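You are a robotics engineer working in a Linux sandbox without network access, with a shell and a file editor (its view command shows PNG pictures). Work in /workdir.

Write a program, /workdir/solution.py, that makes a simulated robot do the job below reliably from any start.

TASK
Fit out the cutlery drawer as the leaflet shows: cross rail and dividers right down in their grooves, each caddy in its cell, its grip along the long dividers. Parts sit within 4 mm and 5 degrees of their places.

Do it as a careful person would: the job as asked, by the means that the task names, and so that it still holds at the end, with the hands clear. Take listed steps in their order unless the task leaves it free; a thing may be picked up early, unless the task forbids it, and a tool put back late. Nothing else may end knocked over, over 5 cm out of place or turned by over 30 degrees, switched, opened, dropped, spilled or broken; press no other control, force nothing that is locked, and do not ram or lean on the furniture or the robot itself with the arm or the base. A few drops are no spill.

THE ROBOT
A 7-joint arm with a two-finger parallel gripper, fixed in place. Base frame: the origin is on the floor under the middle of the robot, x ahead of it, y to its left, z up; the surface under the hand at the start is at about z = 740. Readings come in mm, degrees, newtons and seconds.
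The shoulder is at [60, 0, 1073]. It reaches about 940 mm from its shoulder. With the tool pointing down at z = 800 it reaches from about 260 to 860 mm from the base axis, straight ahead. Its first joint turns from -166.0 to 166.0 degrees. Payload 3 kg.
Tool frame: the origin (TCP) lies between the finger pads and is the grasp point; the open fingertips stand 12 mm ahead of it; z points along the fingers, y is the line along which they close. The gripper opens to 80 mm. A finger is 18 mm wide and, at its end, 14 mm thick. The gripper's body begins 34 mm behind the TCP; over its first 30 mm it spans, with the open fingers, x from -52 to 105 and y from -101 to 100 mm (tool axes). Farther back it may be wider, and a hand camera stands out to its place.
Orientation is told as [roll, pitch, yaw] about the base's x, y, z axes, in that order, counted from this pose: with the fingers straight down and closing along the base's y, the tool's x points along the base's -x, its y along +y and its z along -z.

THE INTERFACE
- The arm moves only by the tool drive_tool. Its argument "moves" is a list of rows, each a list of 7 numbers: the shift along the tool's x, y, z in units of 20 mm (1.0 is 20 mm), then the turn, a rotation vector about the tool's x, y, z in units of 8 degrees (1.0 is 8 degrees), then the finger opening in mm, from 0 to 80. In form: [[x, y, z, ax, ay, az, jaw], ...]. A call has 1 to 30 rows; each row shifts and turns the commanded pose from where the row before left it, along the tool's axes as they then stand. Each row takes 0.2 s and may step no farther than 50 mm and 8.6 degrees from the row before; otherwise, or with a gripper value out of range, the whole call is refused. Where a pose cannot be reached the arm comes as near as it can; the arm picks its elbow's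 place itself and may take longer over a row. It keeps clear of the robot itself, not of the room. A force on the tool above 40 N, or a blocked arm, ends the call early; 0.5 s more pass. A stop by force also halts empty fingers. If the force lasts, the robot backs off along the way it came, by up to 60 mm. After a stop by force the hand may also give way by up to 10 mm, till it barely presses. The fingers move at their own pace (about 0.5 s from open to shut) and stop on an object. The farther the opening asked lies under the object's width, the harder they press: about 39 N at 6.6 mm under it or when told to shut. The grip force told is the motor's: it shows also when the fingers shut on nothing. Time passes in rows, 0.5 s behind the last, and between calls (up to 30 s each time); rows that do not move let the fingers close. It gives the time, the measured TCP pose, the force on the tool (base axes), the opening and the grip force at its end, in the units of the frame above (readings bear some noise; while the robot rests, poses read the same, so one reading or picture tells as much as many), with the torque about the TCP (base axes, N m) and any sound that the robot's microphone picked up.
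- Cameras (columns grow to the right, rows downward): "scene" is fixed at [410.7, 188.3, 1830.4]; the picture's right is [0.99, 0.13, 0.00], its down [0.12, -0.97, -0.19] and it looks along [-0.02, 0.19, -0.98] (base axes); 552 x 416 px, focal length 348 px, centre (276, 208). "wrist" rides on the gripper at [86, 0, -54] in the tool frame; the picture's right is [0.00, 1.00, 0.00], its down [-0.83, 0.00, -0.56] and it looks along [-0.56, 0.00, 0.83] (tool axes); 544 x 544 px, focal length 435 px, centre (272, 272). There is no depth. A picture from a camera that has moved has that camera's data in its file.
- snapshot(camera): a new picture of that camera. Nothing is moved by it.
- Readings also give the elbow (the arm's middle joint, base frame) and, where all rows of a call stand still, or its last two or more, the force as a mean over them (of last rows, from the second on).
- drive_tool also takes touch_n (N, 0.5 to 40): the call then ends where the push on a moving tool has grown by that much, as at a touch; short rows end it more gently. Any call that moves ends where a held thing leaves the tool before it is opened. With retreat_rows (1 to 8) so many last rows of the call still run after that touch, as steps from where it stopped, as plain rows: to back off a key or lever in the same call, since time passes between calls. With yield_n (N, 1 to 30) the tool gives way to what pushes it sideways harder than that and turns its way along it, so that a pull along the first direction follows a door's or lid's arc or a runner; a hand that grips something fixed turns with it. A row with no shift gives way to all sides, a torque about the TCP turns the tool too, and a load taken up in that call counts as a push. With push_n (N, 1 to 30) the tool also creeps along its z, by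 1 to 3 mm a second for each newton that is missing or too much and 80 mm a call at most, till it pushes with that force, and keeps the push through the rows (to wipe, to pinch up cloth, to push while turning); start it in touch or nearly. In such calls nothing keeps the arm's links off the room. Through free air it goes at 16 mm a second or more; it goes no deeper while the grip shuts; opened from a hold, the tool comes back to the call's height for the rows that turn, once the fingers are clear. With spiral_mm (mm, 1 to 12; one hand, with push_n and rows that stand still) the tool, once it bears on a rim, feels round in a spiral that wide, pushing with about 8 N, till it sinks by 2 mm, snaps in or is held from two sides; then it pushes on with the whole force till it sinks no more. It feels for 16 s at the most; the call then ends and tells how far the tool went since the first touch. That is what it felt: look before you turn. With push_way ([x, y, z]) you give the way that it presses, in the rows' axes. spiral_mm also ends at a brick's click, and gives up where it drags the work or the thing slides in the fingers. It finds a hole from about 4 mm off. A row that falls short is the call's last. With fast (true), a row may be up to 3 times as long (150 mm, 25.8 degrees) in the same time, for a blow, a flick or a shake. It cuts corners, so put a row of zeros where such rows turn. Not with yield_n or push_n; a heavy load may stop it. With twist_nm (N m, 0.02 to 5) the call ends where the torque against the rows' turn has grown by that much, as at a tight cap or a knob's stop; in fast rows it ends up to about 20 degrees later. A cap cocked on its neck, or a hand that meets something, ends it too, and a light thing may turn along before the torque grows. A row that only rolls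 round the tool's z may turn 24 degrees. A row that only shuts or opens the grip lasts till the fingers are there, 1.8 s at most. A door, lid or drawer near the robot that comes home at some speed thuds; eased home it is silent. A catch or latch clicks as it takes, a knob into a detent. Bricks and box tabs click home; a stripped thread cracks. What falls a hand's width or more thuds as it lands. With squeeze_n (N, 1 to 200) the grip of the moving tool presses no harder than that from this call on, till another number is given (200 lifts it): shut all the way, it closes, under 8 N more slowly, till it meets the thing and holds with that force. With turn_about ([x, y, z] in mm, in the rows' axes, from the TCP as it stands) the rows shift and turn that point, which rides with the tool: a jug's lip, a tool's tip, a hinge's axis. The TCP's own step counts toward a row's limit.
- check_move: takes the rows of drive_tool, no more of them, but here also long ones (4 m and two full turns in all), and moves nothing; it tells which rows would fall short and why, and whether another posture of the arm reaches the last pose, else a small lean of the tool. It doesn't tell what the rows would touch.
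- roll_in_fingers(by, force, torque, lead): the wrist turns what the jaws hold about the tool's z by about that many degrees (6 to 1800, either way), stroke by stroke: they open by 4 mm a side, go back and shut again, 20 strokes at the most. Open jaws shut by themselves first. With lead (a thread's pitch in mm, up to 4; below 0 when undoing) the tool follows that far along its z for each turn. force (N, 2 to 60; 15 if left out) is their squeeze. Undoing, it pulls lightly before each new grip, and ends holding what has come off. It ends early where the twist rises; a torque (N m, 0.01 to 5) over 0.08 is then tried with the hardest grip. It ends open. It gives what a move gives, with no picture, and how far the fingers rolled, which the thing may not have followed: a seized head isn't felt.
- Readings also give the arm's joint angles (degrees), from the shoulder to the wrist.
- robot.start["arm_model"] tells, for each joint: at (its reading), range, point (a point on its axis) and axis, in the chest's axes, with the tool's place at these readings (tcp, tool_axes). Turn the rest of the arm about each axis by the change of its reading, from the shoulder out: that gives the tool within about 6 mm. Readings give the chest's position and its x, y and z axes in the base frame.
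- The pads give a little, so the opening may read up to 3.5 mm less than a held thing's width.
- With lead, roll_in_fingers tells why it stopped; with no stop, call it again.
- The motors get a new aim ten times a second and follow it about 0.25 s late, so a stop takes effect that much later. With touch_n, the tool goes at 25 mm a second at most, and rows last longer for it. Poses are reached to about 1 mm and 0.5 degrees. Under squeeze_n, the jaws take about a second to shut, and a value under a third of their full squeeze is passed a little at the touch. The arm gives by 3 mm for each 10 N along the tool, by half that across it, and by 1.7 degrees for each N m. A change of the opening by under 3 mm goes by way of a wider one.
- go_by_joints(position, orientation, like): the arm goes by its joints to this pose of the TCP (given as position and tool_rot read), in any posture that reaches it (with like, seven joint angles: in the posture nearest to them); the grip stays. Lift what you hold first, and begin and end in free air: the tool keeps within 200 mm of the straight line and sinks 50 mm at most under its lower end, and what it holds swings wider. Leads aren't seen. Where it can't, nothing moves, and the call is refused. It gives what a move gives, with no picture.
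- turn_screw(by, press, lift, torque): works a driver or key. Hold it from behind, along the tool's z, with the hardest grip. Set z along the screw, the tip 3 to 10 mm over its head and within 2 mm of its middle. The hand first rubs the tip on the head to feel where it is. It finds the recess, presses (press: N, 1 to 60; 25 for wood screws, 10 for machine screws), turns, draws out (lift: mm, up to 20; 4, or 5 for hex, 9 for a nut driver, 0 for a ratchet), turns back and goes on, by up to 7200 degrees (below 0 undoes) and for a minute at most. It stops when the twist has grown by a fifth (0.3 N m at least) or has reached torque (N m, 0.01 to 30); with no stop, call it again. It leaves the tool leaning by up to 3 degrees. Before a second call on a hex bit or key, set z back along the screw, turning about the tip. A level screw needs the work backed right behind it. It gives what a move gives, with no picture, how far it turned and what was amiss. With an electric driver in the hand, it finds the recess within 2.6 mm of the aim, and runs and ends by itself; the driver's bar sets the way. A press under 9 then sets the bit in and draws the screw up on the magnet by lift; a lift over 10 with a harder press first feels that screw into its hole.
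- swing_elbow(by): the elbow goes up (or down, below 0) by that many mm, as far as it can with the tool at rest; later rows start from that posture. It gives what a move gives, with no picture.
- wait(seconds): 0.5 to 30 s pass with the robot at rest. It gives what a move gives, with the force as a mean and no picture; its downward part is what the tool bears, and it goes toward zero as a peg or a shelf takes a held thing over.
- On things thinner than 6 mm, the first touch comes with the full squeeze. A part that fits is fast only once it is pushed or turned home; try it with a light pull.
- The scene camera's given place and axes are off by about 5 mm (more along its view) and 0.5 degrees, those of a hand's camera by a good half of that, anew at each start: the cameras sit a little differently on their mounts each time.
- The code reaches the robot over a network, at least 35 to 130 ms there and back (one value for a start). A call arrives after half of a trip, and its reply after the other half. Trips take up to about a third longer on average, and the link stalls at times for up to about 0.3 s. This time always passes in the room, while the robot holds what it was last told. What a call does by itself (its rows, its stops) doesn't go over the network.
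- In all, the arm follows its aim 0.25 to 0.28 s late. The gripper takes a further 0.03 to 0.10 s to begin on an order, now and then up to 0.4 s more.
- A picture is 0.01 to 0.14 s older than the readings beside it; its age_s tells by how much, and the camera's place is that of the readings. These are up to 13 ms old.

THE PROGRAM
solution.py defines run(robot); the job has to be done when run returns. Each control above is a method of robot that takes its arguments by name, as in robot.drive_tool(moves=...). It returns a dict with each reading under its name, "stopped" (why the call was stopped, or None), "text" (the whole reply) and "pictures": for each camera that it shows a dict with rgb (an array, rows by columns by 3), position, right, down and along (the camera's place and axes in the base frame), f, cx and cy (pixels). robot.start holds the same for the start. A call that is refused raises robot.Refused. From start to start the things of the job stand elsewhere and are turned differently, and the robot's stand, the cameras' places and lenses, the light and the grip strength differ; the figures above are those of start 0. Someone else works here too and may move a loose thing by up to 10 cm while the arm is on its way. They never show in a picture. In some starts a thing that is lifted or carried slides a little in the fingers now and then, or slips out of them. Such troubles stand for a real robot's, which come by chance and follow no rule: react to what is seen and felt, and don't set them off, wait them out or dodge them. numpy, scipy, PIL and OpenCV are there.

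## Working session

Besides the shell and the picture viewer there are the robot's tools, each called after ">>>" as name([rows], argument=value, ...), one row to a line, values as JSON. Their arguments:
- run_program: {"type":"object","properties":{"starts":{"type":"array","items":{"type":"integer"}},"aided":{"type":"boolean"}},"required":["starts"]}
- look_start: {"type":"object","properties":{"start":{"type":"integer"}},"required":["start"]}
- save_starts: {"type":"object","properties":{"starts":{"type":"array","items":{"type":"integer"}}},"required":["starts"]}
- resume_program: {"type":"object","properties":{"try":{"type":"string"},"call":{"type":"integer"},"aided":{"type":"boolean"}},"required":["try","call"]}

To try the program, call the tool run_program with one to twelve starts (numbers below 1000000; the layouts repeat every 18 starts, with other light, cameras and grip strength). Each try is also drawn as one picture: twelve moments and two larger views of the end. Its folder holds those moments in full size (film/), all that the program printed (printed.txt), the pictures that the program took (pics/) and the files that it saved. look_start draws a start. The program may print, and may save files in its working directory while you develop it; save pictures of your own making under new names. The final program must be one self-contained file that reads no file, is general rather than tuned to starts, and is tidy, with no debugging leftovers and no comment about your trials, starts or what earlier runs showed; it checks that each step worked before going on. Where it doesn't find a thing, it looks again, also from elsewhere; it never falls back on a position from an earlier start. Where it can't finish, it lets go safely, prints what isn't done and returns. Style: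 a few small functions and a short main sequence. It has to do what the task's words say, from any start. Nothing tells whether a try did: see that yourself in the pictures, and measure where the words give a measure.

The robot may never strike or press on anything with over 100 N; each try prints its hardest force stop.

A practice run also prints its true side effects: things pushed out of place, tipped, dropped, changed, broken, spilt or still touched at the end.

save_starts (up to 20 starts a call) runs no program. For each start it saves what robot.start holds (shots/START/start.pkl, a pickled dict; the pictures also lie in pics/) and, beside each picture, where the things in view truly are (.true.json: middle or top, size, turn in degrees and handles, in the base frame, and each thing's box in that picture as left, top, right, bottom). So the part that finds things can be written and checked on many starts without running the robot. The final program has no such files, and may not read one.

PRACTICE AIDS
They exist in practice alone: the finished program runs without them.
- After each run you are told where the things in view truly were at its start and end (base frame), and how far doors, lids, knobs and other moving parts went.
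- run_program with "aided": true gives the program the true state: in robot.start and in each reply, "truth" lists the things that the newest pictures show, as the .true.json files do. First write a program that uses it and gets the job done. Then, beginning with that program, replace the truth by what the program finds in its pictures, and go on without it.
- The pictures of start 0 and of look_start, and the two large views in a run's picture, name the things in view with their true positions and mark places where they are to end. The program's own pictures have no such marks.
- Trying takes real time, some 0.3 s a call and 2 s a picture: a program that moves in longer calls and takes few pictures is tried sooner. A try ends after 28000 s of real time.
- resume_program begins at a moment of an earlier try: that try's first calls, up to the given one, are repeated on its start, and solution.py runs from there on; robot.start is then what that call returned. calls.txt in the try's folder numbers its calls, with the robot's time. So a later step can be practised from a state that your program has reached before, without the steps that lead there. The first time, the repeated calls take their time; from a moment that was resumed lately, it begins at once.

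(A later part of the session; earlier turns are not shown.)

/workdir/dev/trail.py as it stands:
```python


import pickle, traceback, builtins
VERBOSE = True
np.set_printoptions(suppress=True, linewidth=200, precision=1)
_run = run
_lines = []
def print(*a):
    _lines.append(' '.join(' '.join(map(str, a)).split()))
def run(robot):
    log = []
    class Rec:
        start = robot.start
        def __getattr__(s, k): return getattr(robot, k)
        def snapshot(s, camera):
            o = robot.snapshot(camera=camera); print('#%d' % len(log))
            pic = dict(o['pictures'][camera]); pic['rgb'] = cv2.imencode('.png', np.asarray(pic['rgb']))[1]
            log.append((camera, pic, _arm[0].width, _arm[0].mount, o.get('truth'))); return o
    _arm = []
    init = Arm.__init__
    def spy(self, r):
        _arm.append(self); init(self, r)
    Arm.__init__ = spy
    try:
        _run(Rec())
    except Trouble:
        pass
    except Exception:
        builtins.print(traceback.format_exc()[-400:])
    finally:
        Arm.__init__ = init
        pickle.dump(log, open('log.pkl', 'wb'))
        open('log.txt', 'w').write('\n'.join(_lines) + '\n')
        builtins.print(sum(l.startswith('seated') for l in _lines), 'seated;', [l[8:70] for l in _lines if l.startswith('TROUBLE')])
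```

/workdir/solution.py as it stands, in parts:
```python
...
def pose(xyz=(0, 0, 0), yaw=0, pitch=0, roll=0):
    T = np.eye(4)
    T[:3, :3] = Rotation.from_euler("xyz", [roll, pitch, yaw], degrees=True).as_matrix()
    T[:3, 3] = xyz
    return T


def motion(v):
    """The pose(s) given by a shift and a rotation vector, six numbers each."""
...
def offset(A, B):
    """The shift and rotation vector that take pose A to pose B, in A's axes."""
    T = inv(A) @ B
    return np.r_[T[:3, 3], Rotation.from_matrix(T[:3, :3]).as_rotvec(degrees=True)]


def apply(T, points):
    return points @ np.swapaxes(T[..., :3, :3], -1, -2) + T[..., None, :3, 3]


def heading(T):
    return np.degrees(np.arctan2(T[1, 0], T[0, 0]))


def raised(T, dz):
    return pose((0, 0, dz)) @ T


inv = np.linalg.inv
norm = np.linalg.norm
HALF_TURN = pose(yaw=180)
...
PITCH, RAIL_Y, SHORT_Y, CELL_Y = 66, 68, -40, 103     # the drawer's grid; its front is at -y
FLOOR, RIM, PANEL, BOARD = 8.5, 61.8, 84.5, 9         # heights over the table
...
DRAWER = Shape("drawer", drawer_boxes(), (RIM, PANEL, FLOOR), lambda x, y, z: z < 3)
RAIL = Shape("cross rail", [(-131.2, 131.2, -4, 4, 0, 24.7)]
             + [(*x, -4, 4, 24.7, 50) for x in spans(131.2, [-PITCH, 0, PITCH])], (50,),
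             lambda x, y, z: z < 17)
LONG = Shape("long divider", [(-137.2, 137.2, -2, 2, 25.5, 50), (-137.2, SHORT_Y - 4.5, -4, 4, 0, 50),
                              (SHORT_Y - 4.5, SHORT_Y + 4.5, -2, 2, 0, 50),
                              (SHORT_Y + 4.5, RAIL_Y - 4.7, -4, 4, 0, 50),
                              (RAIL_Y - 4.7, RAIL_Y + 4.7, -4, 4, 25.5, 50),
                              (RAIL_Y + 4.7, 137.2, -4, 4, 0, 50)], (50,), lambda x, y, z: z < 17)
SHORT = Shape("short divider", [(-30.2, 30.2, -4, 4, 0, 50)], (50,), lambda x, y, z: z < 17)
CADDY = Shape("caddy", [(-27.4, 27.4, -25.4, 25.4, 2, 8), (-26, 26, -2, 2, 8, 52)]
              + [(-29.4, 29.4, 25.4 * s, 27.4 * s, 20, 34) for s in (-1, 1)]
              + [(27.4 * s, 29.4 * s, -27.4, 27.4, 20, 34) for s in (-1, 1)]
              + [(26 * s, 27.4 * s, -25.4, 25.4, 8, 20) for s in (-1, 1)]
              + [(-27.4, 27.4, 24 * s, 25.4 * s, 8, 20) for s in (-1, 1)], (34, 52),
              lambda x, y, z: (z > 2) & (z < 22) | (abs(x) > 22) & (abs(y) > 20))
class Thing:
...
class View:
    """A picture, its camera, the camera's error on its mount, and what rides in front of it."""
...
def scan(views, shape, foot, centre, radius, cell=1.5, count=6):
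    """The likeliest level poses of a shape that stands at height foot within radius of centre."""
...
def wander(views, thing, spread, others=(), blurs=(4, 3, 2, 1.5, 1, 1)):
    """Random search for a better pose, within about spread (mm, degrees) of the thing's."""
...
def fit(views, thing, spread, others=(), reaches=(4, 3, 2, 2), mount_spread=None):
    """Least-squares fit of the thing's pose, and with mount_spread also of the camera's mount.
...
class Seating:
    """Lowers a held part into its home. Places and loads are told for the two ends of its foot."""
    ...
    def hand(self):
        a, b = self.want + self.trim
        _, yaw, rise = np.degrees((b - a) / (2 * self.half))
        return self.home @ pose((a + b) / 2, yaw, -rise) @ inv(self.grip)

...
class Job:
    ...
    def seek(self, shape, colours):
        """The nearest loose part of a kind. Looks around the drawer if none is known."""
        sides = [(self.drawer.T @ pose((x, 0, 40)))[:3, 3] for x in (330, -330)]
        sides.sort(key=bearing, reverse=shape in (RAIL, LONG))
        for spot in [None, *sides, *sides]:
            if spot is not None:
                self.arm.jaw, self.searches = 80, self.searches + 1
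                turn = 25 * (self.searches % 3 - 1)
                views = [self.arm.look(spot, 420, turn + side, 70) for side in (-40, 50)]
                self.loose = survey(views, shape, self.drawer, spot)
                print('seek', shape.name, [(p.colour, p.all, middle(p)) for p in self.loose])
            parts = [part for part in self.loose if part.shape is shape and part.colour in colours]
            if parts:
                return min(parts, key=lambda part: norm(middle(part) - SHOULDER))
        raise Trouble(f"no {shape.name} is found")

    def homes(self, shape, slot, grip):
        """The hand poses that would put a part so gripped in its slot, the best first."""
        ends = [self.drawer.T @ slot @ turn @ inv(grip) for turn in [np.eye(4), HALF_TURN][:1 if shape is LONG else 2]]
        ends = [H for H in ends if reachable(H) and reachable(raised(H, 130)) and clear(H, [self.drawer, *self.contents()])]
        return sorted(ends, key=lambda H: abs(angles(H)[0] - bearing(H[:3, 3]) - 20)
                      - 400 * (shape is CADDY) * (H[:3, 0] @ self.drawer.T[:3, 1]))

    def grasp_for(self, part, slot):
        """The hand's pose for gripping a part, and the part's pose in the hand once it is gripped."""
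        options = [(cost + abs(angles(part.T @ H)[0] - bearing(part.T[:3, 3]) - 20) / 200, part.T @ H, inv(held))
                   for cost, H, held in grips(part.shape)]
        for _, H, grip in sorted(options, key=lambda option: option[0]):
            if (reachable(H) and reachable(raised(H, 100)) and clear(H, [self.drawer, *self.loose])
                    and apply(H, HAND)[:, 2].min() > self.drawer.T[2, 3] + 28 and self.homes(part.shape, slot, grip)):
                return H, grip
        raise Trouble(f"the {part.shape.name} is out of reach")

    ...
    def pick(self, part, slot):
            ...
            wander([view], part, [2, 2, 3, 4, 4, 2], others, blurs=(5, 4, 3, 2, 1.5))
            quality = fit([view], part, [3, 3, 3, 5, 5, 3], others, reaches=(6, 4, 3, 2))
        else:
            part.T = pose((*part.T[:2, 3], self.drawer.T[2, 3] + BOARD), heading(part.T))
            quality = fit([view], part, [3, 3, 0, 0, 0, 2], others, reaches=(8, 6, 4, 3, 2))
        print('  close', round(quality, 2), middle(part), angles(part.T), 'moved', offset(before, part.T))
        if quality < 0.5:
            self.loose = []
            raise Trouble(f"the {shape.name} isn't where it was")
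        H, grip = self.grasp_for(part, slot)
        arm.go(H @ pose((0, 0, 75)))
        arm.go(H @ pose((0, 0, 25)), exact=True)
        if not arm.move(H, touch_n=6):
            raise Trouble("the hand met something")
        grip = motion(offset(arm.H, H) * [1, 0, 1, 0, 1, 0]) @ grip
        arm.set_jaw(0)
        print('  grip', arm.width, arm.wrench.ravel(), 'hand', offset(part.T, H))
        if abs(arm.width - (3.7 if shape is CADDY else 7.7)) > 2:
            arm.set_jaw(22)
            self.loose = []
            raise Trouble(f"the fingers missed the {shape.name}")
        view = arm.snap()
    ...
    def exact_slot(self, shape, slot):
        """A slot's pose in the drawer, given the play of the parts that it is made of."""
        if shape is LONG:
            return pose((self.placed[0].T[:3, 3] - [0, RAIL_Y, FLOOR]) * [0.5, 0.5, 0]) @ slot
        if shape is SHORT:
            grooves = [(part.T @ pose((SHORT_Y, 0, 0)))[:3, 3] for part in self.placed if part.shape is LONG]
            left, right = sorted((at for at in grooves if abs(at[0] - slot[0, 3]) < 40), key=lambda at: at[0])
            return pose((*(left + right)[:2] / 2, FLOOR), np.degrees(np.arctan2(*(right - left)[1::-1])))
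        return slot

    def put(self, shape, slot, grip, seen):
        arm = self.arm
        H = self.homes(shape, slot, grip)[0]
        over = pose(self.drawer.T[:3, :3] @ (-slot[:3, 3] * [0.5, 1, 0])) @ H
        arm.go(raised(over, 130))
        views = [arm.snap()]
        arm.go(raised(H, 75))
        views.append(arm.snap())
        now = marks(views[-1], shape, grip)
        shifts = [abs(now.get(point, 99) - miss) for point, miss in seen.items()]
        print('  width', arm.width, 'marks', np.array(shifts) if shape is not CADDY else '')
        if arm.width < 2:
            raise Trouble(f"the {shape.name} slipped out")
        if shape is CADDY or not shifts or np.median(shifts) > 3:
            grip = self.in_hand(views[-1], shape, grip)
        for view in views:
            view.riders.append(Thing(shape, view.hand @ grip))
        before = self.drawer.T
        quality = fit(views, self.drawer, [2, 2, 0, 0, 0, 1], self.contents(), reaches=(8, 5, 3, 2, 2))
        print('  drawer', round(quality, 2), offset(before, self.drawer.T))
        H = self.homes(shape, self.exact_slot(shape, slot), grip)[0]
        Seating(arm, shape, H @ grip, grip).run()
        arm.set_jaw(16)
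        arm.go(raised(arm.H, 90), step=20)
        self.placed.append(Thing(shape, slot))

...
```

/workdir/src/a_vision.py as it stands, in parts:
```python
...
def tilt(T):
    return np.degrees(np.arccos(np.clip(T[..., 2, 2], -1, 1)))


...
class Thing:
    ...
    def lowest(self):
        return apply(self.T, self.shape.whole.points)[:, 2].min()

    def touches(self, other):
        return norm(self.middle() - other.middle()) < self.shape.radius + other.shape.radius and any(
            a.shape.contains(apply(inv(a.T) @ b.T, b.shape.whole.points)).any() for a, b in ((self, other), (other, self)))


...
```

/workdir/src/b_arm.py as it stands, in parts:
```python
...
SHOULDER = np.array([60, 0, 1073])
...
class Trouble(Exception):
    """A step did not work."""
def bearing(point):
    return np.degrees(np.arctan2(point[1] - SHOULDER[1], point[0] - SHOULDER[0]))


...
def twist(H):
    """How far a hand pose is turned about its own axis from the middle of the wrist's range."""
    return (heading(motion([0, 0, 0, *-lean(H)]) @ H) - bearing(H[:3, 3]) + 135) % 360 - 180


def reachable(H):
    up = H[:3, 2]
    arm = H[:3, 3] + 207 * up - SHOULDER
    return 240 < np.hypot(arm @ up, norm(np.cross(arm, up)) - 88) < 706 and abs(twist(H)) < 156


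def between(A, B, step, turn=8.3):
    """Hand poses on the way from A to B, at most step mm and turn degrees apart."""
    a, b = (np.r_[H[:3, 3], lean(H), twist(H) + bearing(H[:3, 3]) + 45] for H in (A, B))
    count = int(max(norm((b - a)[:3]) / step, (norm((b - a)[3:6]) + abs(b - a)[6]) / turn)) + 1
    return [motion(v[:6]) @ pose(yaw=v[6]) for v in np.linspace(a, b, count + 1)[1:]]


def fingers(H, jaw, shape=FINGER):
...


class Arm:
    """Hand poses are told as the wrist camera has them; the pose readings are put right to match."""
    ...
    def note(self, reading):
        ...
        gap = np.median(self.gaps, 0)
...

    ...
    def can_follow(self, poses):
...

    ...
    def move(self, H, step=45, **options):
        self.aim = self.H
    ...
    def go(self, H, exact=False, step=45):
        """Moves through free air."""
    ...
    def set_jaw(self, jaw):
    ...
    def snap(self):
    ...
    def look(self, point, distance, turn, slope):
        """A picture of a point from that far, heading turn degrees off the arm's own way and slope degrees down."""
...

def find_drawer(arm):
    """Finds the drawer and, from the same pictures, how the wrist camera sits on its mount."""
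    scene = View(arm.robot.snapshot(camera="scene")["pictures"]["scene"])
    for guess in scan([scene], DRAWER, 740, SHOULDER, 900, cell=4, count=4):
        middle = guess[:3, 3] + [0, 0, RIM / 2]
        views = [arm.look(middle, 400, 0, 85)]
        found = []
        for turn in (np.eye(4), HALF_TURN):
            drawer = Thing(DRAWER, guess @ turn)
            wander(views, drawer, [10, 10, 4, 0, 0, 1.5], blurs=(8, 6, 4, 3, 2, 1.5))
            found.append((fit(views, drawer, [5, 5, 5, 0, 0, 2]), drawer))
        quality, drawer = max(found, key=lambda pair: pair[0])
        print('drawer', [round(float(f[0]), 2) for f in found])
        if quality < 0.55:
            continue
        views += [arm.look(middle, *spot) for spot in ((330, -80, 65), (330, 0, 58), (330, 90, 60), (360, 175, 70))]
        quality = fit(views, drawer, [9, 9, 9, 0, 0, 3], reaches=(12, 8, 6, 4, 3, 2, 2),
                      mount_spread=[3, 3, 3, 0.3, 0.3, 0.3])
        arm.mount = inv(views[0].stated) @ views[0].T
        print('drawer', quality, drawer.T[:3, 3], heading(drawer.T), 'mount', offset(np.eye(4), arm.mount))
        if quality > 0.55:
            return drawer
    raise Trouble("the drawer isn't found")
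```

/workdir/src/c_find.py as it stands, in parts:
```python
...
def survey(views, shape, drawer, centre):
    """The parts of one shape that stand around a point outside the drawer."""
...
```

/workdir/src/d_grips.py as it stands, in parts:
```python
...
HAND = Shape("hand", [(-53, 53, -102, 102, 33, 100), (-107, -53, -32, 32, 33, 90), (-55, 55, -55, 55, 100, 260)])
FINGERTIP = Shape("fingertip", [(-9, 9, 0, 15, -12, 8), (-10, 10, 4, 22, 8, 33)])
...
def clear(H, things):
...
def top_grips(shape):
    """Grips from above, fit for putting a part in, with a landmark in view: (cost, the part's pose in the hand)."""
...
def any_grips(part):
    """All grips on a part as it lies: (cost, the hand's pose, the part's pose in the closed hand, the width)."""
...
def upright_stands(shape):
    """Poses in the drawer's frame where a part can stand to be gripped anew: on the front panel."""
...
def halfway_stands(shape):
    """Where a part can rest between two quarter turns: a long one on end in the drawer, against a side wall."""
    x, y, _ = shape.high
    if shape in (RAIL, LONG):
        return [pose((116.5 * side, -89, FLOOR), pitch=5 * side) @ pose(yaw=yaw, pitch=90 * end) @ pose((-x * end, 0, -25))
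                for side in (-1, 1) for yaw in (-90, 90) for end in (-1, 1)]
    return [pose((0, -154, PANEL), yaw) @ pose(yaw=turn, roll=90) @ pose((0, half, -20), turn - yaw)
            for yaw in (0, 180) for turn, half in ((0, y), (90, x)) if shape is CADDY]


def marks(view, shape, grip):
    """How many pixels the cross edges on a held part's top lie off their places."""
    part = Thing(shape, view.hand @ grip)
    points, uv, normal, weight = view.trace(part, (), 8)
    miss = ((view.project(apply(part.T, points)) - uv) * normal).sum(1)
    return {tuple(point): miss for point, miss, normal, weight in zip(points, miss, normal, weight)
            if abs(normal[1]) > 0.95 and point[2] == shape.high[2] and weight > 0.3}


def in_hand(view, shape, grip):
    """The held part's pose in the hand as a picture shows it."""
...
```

```bash
cd /workdir; python3 - <<'EOF'
s=open('src/d_grips.py').read()
a=s.index('    return [pose((0, -154, PANEL), yaw) @ pose(yaw=turn, roll=90)'); b=s.index('def marks')
s=s[:a]+'''    return [pose((0, -154, PANEL + half), yaw, roll=90) @ pose((0, 0, -20), turn) for yaw in (-90, 90)
            for turn, half in ((0, y), (90, x), (180, y), (270, x)) if shape is CADDY]


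'''+s[b:]
open('src/d_grips.py','w').write(s)
EOF
cat > src/e_job.py <<'EOF'


# ---------------------------------------------------------------- the job

PLAN = [(RAIL, [("wood", pose((0, RAIL_Y, FLOOR)))]),
        (LONG, [("wood", pose((x, 0, FLOOR), 90)) for x in (0, -PITCH, PITCH)]),
        (SHORT, [("wood", pose((x, SHORT_Y, FLOOR))) for x in (-33, 33)]),
        (CADDY, [(colour, pose((x, CELL_Y, FLOOR), 90))
                 for colour, x in (("green", -99), ("white", -33), ("white", 33), ("green", 99))])]


class Job:
    def __init__(self, arm):
        self.arm, self.drawer = arm, find_drawer(arm)
        self.table = self.drawer.T[2, 3]
        self.placed = []        # the parts that are in, in the drawer's frame
        self.loose = []         # the parts seen standing about
        self.held = None        # the part in the fingers, in the hand's frame
        self.lost = None        # the last part handled, where it was last known to be
        self.chance = np.random.default_rng(0)

    def contents(self):
        return [Thing(part.shape, self.drawer.T @ part.T) for part in self.placed]

    def things(self):
        return [self.drawer, *self.contents(), *self.loose]

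    # ------------------------------------------------------------ the drawer

    def sight_drawer(self, views):
        """Corrects the drawer's pose by new pictures; seeks it anew if it has been moved."""
        for view in views:
            view.riders += [Thing(self.held.shape, view.hand @ self.held.T)] if self.held else []
        before = self.drawer.T
        quality = fit(views, self.drawer, [2, 2, 0, 0, 0, 1], self.contents(), reaches=(8, 5, 3, 2, 2))
        print('  drawer', round(quality, 2), offset(before, self.drawer.T))
        if quality < 0.6:
            self.drawer = find_drawer(self.arm, self.placed)

    def view_drawer(self):
        view = self.arm.look(apply(self.drawer.T, np.array([[0, 15, 40]]))[0], 300, 40, 62)
        self.sight_drawer([view])
        return view

    def draw_near(self):
        """Pulls the empty drawer a little nearer if its far places are beyond the arm."""
        arm, T = self.arm, self.drawer.T
        lack = max(norm(((T @ slot)[:3, 3] - SHOULDER)[:2]) - (838 if shape is CADDY else 783)
                   for shape, slots in PLAN for _, slot in slots)
        if lack > 0:
            near_wall = T if (T[:3, 3] - SHOULDER) @ T[:3, 1] > 0 else T @ HALF_TURN
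            start, touch, end = (near_wall @ pose((33, y, RIM - 5), 90) for y in (-105, -125, -125 - min(lack, 40)))
            arm.jaw = 4
            arm.go(raised(start, 80))
            arm.go(start, step=20)
            arm.move(touch, step=5)
            arm.move(end, step=4)
            print('  pulled', lack, arm.wrench.ravel(), arm.stopped)
            arm.go(arm.H @ pose((8, 0, 0)))
            arm.go(raised(arm.H, 80))
            self.drawer = find_drawer(arm, self.placed)

    # ------------------------------------------------------------ finding the next part

    def seek(self, shape, colours):
        """The next part of a kind: the one that was dropped, else the best seen beside the drawer."""
        sides = sorted(apply(self.drawer.T, np.array([[330, 0, 40], [-330, 0, 40]])), key=bearing,
                       reverse=shape in (RAIL, LONG))
        if self.lost:
            spot, self.lost = self.lost.middle(), None
            part = self.hunt(shape, spot)
            if part:
                return part
        for spot in [None, *sides]:
            if spot is not None:
                self.arm.jaw, turn = 80, self.chance.uniform(-25, 25)
                views = [self.arm.look(spot, 420, turn + side, 70) for side in (-40, 50)]
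                self.loose = survey(views, shape, self.drawer, spot)
                print('seek', shape.name, [(p.colour, p.all, p.middle()) for p in self.loose])
            parts = [part for part in self.loose if part.shape is shape and part.colour in colours]
            if parts:
                part = max(parts, key=lambda part: part.quality)
                self.loose.remove(part)
                return part
        for spot in (self.drawer.middle(), *sides):
            part = self.hunt(shape, spot)
            if part:
                return part
        raise Trouble(f"no {shape.name} is found")

    def hunt(self, shape, spot):
        self.arm.jaw, turn = 80, self.chance.uniform(-25, 25)
        spot = np.r_[spot[:2], self.table + 30]
        views = [self.arm.look(spot, 420, turn + side, slope) for side, slope in ((-50, 60), (10, 85), (70, 60))]
        return None

    # ------------------------------------------------------------ gripping

    def homes(self, shape, slot, grip):
        """The hand poses that would put a part so gripped in its slot, the best first."""
        ends = [self.drawer.T @ slot @ turn @ inv(grip) for turn in [np.eye(4), HALF_TURN][:1 if shape is LONG else 2]]
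        ends = [H for H in ends if reachable(H) and reachable(raised(H, 130)) and clear(H, [self.drawer, *self.contents()])]
        return sorted(ends, key=lambda H: abs(twist(H) + 25) - 400 * (shape is CADDY) * (H[:3, 0] @ self.drawer.T[:3, 1]))

    def top_grip(self, part, slot):
        """The best grip that takes a standing part straight to its slot, if there is one."""
        if tilt(part.T) > (15 if part.shape is CADDY else 3):
            return None
        options = [(cost + abs(twist(part.T @ inv(grip)) + 25) / 200, grip) for cost, grip in top_grips(part.shape)]
        for _, grip in sorted(options, key=lambda option: option[0]):
            H = part.T @ inv(grip)
            if (reachable(H) and reachable(raised(H, 100)) and clear(H, [part, *self.things()])
                    and Thing(HAND, H).lowest() > self.table + 28 and self.homes(part.shape, slot, grip)):
                return grip
        return None

    def grasp(self, part, grip, width):
        """Shuts the fingers on a part and checks that it is between them."""
        self.arm.set_jaw(0)
        print('  grip', self.arm.width, self.arm.wrench.ravel())
        if abs(self.arm.width - width + 0.3) > 2 + width / 25:
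            self.loose = []
            self.arm.set_jaw(min(80, self.arm.width + 14))
            raise Trouble(f"the fingers missed the {part.shape.name}")
        self.held = Thing(part.shape, grip, part.colour)

    def pick(self, part, slot):
        """Takes a close look at a standing part, grips it and lifts it. Returns its marks in the hand."""
        arm, shape = self.arm, part.shape
        arm.jaw, H = 17 if shape is CADDY else 22, part.T @ inv(self.top_grip(part, slot))
        arm.go(raised(H, 100))
        arm.go(H @ pose((0, 0, 75)))
        view, before = arm.snap(), part.T
        if shape is CADDY:
            wander([view], part, [2, 2, 3, 4, 4, 2], self.things(), blurs=(5, 4, 3, 2, 1.5))
            quality = fit([view], part, [3, 3, 3, 5, 5, 3], self.things(), reaches=(6, 4, 3, 2))
        else:
            foot = min(self.table + np.array([0, BOARD, PANEL]), key=lambda z: abs(z - part.T[2, 3]))
            part.T = pose((*part.T[:2, 3], foot), heading(part.T))
            quality = fit([view], part, [3, 3, 0, 0, 0, 2], self.things(), reaches=(8, 6, 4, 3, 2))
        print('  close', round(quality, 2), part.middle(), tilt(part.T), 'moved', offset(before, part.T))
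        grip = self.top_grip(part, slot)
        if quality < 0.5 or grip is None:
            self.loose = []
            raise Trouble(f"the {shape.name} isn't where it was")
        H = part.T @ inv(grip)
        arm.go(H @ pose((0, 0, 75)))
        arm.go(H @ pose((0, 0, 25)), exact=True)
        if not arm.move(H, touch_n=6):
            self.loose = []
            raise Trouble("the hand met something")
        self.grasp(part, motion(offset(arm.H, H) * [1, 0, 1, 0, 1, 0]) @ grip, 4 if shape is CADDY else 8)
        view = arm.snap()
        if shape is not CADDY:
            part.T = view.hand @ self.held.T
            fit([view], part, [0, 1, 0, 0, 0, 0], reaches=(10, 6, 4))
            self.held.T = inv(view.hand) @ part.T
        print('  held', offset(np.eye(4), self.held.T))
        arm.go(raised(arm.H, 105), step=25)
        return marks(view, shape, self.held.T)

    # ------------------------------------------------------------ standing a part up anew

    def route(self, H):
        """The way down to a hand pose. A hand that is to lean far is turned high over the table."""
        if tilt(H) < 30:
            return [raised(H, 105)]
        hub = (pose(SHOULDER, bearing(self.drawer.T[:3, 3])) @ pose((500, 0, 90)))[:3, 3]
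        turned = pose(hub - H[:3, 3]) @ H
        above = [raised(H, dz) for dz in (260, 180) if reachable(raised(H, dz))] + [raised(H, 105)]
        return [pose(hub, twist(turned) + bearing(hub) + 45), turned, above[0]]

    def has_room(self, H, width, part):
        """Whether the open hand can get to pose H at a part."""
        before, tips = H @ pose((0, 0, 60)), fingers(H, min(80, width + 14), FINGERTIP)
        return (all(map(reachable, (H, before, raised(H, 105))))
                and min(tip.lowest() for tip in tips) > part.lowest() - 1 and Thing(HAND, H).lowest() > self.table + 10
                and clear(H, [part, *self.things()]) and clear(before, self.things())
                and not any(tip.touches(thing) for tip in tips for thing in self.things()))

    def turn_for(self, part, stands):
        """A grip by which a part can be taken and set down on one of the stands."""
        grips = sorted(any_grips(part), key=lambda grip: grip[0] + self.chance.uniform(0, 12))
        grips = itertools.islice((grip for grip in grips if self.has_room(grip[1], grip[3], part)), 250)
        options = [(cost + tilt(T @ inv(grip)), H, grip, width, T) for cost, H, grip, width in grips
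                   for T in self.drawer.T @ stands if tilt(T @ inv(grip)) < 100]
        checks = 0
        for _, H, grip, width, T in sorted(options, key=lambda option: option[0]):
            if checks < 60 and self.has_room(T @ inv(grip), width, Thing(part.shape, T)):
                checks += 1
                if all(self.arm.can_follow([*self.route(H @ pose((0, 0, 60))), H]) for H in (T @ inv(grip), H)):
                    yield H, grip, width, T

    def restand(self, part):
        """Stands a part that is awry or far off upright on the drawer's front panel, in one turn or two."""
        upright, halfway = upright_stands(part.shape), halfway_stands(part.shape)
        turns = itertools.chain(
            ([turn] for turn in self.turn_for(part, upright)),
            ([first, second] for stand in halfway
             for second in itertools.islice(self.turn_for(Thing(part.shape, self.drawer.T @ stand), upright), 1)
             for first in self.turn_for(part, [stand])))
        turns = next(turns, None)
        if not turns:
            raise Trouble(f"the {part.shape.name} is out of reach")
        for H, grip, width, T in turns:
            print('  turn', width, tilt(H), tilt(T @ inv(grip)), offset(np.eye(4), inv(grip)), offset(self.drawer.T, T))
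            self.arm.jaw, self.lost = min(80, width + 14), Thing(part.shape, H @ grip)
            for A in (*self.route(H @ pose((0, 0, 60))), H @ pose((0, 0, 60)), H @ pose((0, 0, 25))):
                self.arm.go(A)
            self.arm.move(H, step=2.5, touch_n=5)
            self.grasp(part, grip, width)
            for A in self.route(H)[::-1]:
                self.arm.go(A, step=25)
            self.set_down(T)

    def set_down(self, T):
        """Sets the held part down at pose T, pressing it lightly onto what bears it, and draws the hand back."""
        arm, H = self.arm, T @ inv(self.held.T)
        for A in (*self.route(H), raised(H, 30)):
            arm.go(A, step=25)
        if arm.move(raised(H, -15), step=2, touch_n=5):
            raise Trouble("nothing bears the part")
        print('  set down', offset(H, arm.H), arm.wrench.ravel())
        self.lost, self.held = Thing(self.held.shape, T), None
        arm.set_jaw(min(80, arm.width + 14))
        arm.go(arm.H @ pose((0, 0, 60)), step=15)
        for A in self.route(arm.H)[::-1]:
            arm.go(A)

    # ------------------------------------------------------------ putting a part in

    def exact_slot(self, shape, slot):
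        """A slot's pose in the drawer, given the play of the parts that it is made of."""
        if shape is LONG:
            return pose((self.placed[0].T[:3, 3] - [0, RAIL_Y, FLOOR]) * [0.5, 0.5, 0]) @ slot
        if shape is SHORT:
            grooves = [(part.T @ pose((SHORT_Y, 0, 0)))[:3, 3] for part in self.placed if part.shape is LONG]
            left, right = sorted((at for at in grooves if abs(at[0] - slot[0, 3]) < 40), key=lambda at: at[0])
            return pose((*(left + right)[:2] / 2, FLOOR), np.degrees(np.arctan2(*(right - left)[1::-1])))
        return slot

    def put(self, slot, seen):
        """Carries the held part to its slot, checks that it hasn't slid in the fingers, and seats it."""
        arm, held, shape = self.arm, self.held, self.held.shape
        H = self.homes(shape, slot, held.T)[0]
        arm.go(raised(pose(self.drawer.T[:3, :3] @ (-slot[:3, 3] * [0.5, 1, 0])) @ H, 130))
        views = [arm.snap()]
        arm.go(raised(H, 85))
        views.append(arm.snap())
        now = marks(views[-1], shape, held.T)
        shifts = [abs(now.get(point, 99) - miss) for point, miss in seen.items()]
        print('  width', arm.width, 'marks', np.array(shifts) if shape is not CADDY else '')
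        if arm.width < 2:
            raise Trouble(f"the {shape.name} slipped out")
        if shape is CADDY:
            held.T = in_hand(views[-1], shape, held.T)
        elif shifts and np.median(shifts) > 3:
            raise Trouble(f"the {shape.name} slid in the fingers")
        self.sight_drawer(views)
        homes = self.homes(shape, self.exact_slot(shape, slot), held.T)
        if not homes:
            raise Trouble(f"the {shape.name} can't be put in as it is held")
        Seating(arm, shape, homes[0] @ held.T, held.T).run()
        self.lost, self.held = Thing(shape, self.drawer.T @ slot), None
        arm.set_jaw(16)
        arm.go(raised(arm.H, 90), step=20)

    def inspect(self, shape, slot):
        """Checks by eye that a part sits in its slot, and notes where the parts in the drawer now are."""
        self.arm.jaw = 80
        self.placed.append(Thing(shape, slot))
        view = self.view_drawer()
        things = self.contents()
        for part, thing in zip(self.placed, things):
            quality = fit([view], thing, [1, 0.5, 2, 0.3, 1, 0.3], [self.drawer, *(t for t in things if t is not thing)])
            part.T = inv(self.drawer.T) @ thing.T
        miss = abs(offset(slot, self.placed[-1].T))
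        print('    inspect', shape.name, round(quality, 2), miss)
        if quality < 0.4 or norm(miss[:3]) > 3.5 or norm(miss[3:]) > 3:
            self.placed.pop()
            raise Trouble(f"the {shape.name} doesn't sit right")
        self.lost = None

    def free_hand(self):
        """After a step has failed: draws the hand back and stands what it still holds on the front panel."""
        arm = self.arm
        if self.held and arm.width < 2:
            self.lost, self.held = Thing(self.held.shape, arm.H @ self.held.T), None
        if not self.held:
            arm.move(arm.H @ pose((0, 0, 30)), step=15)
        for H in self.route(arm.H)[::-1]:
            arm.go(H, step=20)
        if self.held:
            if arm.width < 10:
                self.held.T = in_hand(arm.snap(), self.held.shape, self.held.T)
            self.view_drawer()
            stands = [T for T in self.drawer.T @ upright_stands(self.held.shape) if reachable(T @ inv(self.held.T))]
            if not stands:
                raise Trouble("there is no place to set the part down")
            self.set_down(min(stands, key=lambda T: tilt(T @ inv(self.held.T)) + abs(twist(T @ inv(self.held.T))) / 9))

    def fill(self, shape, slots):
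        """Puts in the parts of one kind; False if that fails time and again."""
        slots, failures = list(slots), 0
        while slots and failures < 10:
            try:
                if failures and self.trouble:
                    self.trouble = None
                    self.free_hand()
                colours = [colour for colour, _ in slots]
                part = self.seek(shape, colours)
                index = colours.index(part.colour)
                slot = slots[index][1]
                print('PART', shape.name, part.colour)
                if self.top_grip(part, slot) is None:
                    self.restand(part)
                    continue
                self.put(slot, self.pick(part, slot))
                self.inspect(shape, slot)
                del slots[index]
            except Trouble as trouble:
                print('TROUBLE', trouble)
                self.trouble, failures = trouble, failures + 1
        return not slots


def run(robot):
    job = Job(Arm(robot))
    job.draw_near()
    for shape, slots in PLAN:
        if not job.fill(shape, slots):
            return
EOF
python3 - <<'EOF'
f='/workdir/src/b_arm.py'
s=open(f).read()
a=s.index('def find_drawer')
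s=s[:a]+'''def find_drawer(arm, placed=()):
    """Finds the drawer and, from the same pictures, how the wrist camera sits on its mount."""
    scene = View(arm.robot.snapshot(camera="scene")["pictures"]["scene"])
    for guess in scan([scene], DRAWER, 740, SHOULDER, 900, cell=4, count=4):
        middle = guess[:3, 3] + [0, 0, RIM / 2]
        views = [arm.look(middle, 400, 0, 85)]
        found = []
        for turn in (np.eye(4), HALF_TURN):
            drawer = Thing(DRAWER, guess @ turn)
            wander(views, drawer, [10, 10, 4, 0, 0, 1.5], blurs=(8, 6, 4, 3, 2, 1.5))
            inside = [Thing(part.shape, drawer.T @ part.T) for part in placed]
            found.append((fit(views, drawer, [5, 5, 5, 0, 0, 2], inside), drawer, inside))
        quality, drawer, inside = max(found, key=lambda option: option[0])
        print('drawer', [round(float(f[0]), 2) for f in found])
        if quality < 0.55:
            continue
        views += [arm.look(middle, *spot) for spot in ((330, -80, 65), (330, 0, 58), (330, 90, 60), (360, 175, 70))]
        quality = fit(views, drawer, [9, 9, 9, 0, 0, 3], inside, reaches=(12, 8, 6, 4, 3, 2, 2),
                      mount_spread=[3, 3, 3, 0.3, 0.3, 0.3])
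        if quality > 0.55:
            arm.mount = inv(views[0].stated) @ views[0].T
            print('drawer', quality, drawer.T[:3, 3], heading(drawer.T), 'mount', offset(np.eye(4), arm.mount))
            return drawer
    raise Trouble("the drawer isn't found")
'''
open(f,'w').write(s)
EOF
cat > dev/drop.py <<'EOF'


# dataset: pick one part, let it fall on the way, take the hunt views
def _drop_run(robot):
    seed = int(abs(robot.start['pictures']['scene']['rgb'].astype(int).sum())) % 100000
    rng = np.random.default_rng(seed)
    job = Job(Arm(robot)); arm = job.arm
    cases = []
    for shape in [(RAIL, LONG)[rng.integers(2)], SHORT, CADDY]:
        slots = dict(PLAN)[shape]
        try:
            job.loose = []
            part = job.seek(shape, [c for c, _ in slots])
            slot = [s for c, s in slots if c == part.colour][0]
            if job.top_grip(part, slot) is None: continue
            job.pick(part, slot)
            H = job.homes(shape, slot, job.held.T)[0]
            path = between(arm.H, raised(pose(job.drawer.T[:3, :3] @ (-slot[:3, 3] * [0.5, 1, 0])) @ H, 130), 45)
            k = rng.integers(1, len(path) + 1)
            arm.aim = arm.H
            rows = arm.rows(path[:k + 2], 2)
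            for r in rows[k - 1:]: r[6] = 14.
            arm.note(robot.drive_tool(moves=rows))
            spot = (arm.H @ job.held.T)[:3, 3]; job.held = None
            robot.wait(seconds=1)
            print('DROP', shape.name, k, len(path), spot)
            cases.append((shape.name, spot, job.drawer.T, [(p.shape.name, p.T) for p in job.loose], len(_log)))
            job.hunt(shape, spot)
        except Trouble as t:
            print('TROUBLE', t); job.held = None; arm.set_jaw(20); arm.go(raised(arm.H, 60))
    pickle.dump(cases, open('cases.pkl', 'wb'))
run = _drop_run
EOF
python3 - <<'EOF'
s=open('/workdir/dev/trail.py').read()
s=s.replace("_lines = []\n","_lines = []\n_log = []\n").replace("    log = []\n","    log = _log; log.clear(); _lines.clear()\n")
open('/workdir/dev/trail.py','w').write(s)
EOF
cat > dev/build.sh <<'EOF'
cd /workdir; cat src/*.py $(for f in "$@"; do echo dev/$f.py; done) dev/trail.py > solution.py; python3 -c "import solution"; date
EOF
sed -i 's/middle(part)/part.middle()/' src/c_find.py; sh dev/build.sh drop
```

```text
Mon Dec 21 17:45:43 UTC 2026
```

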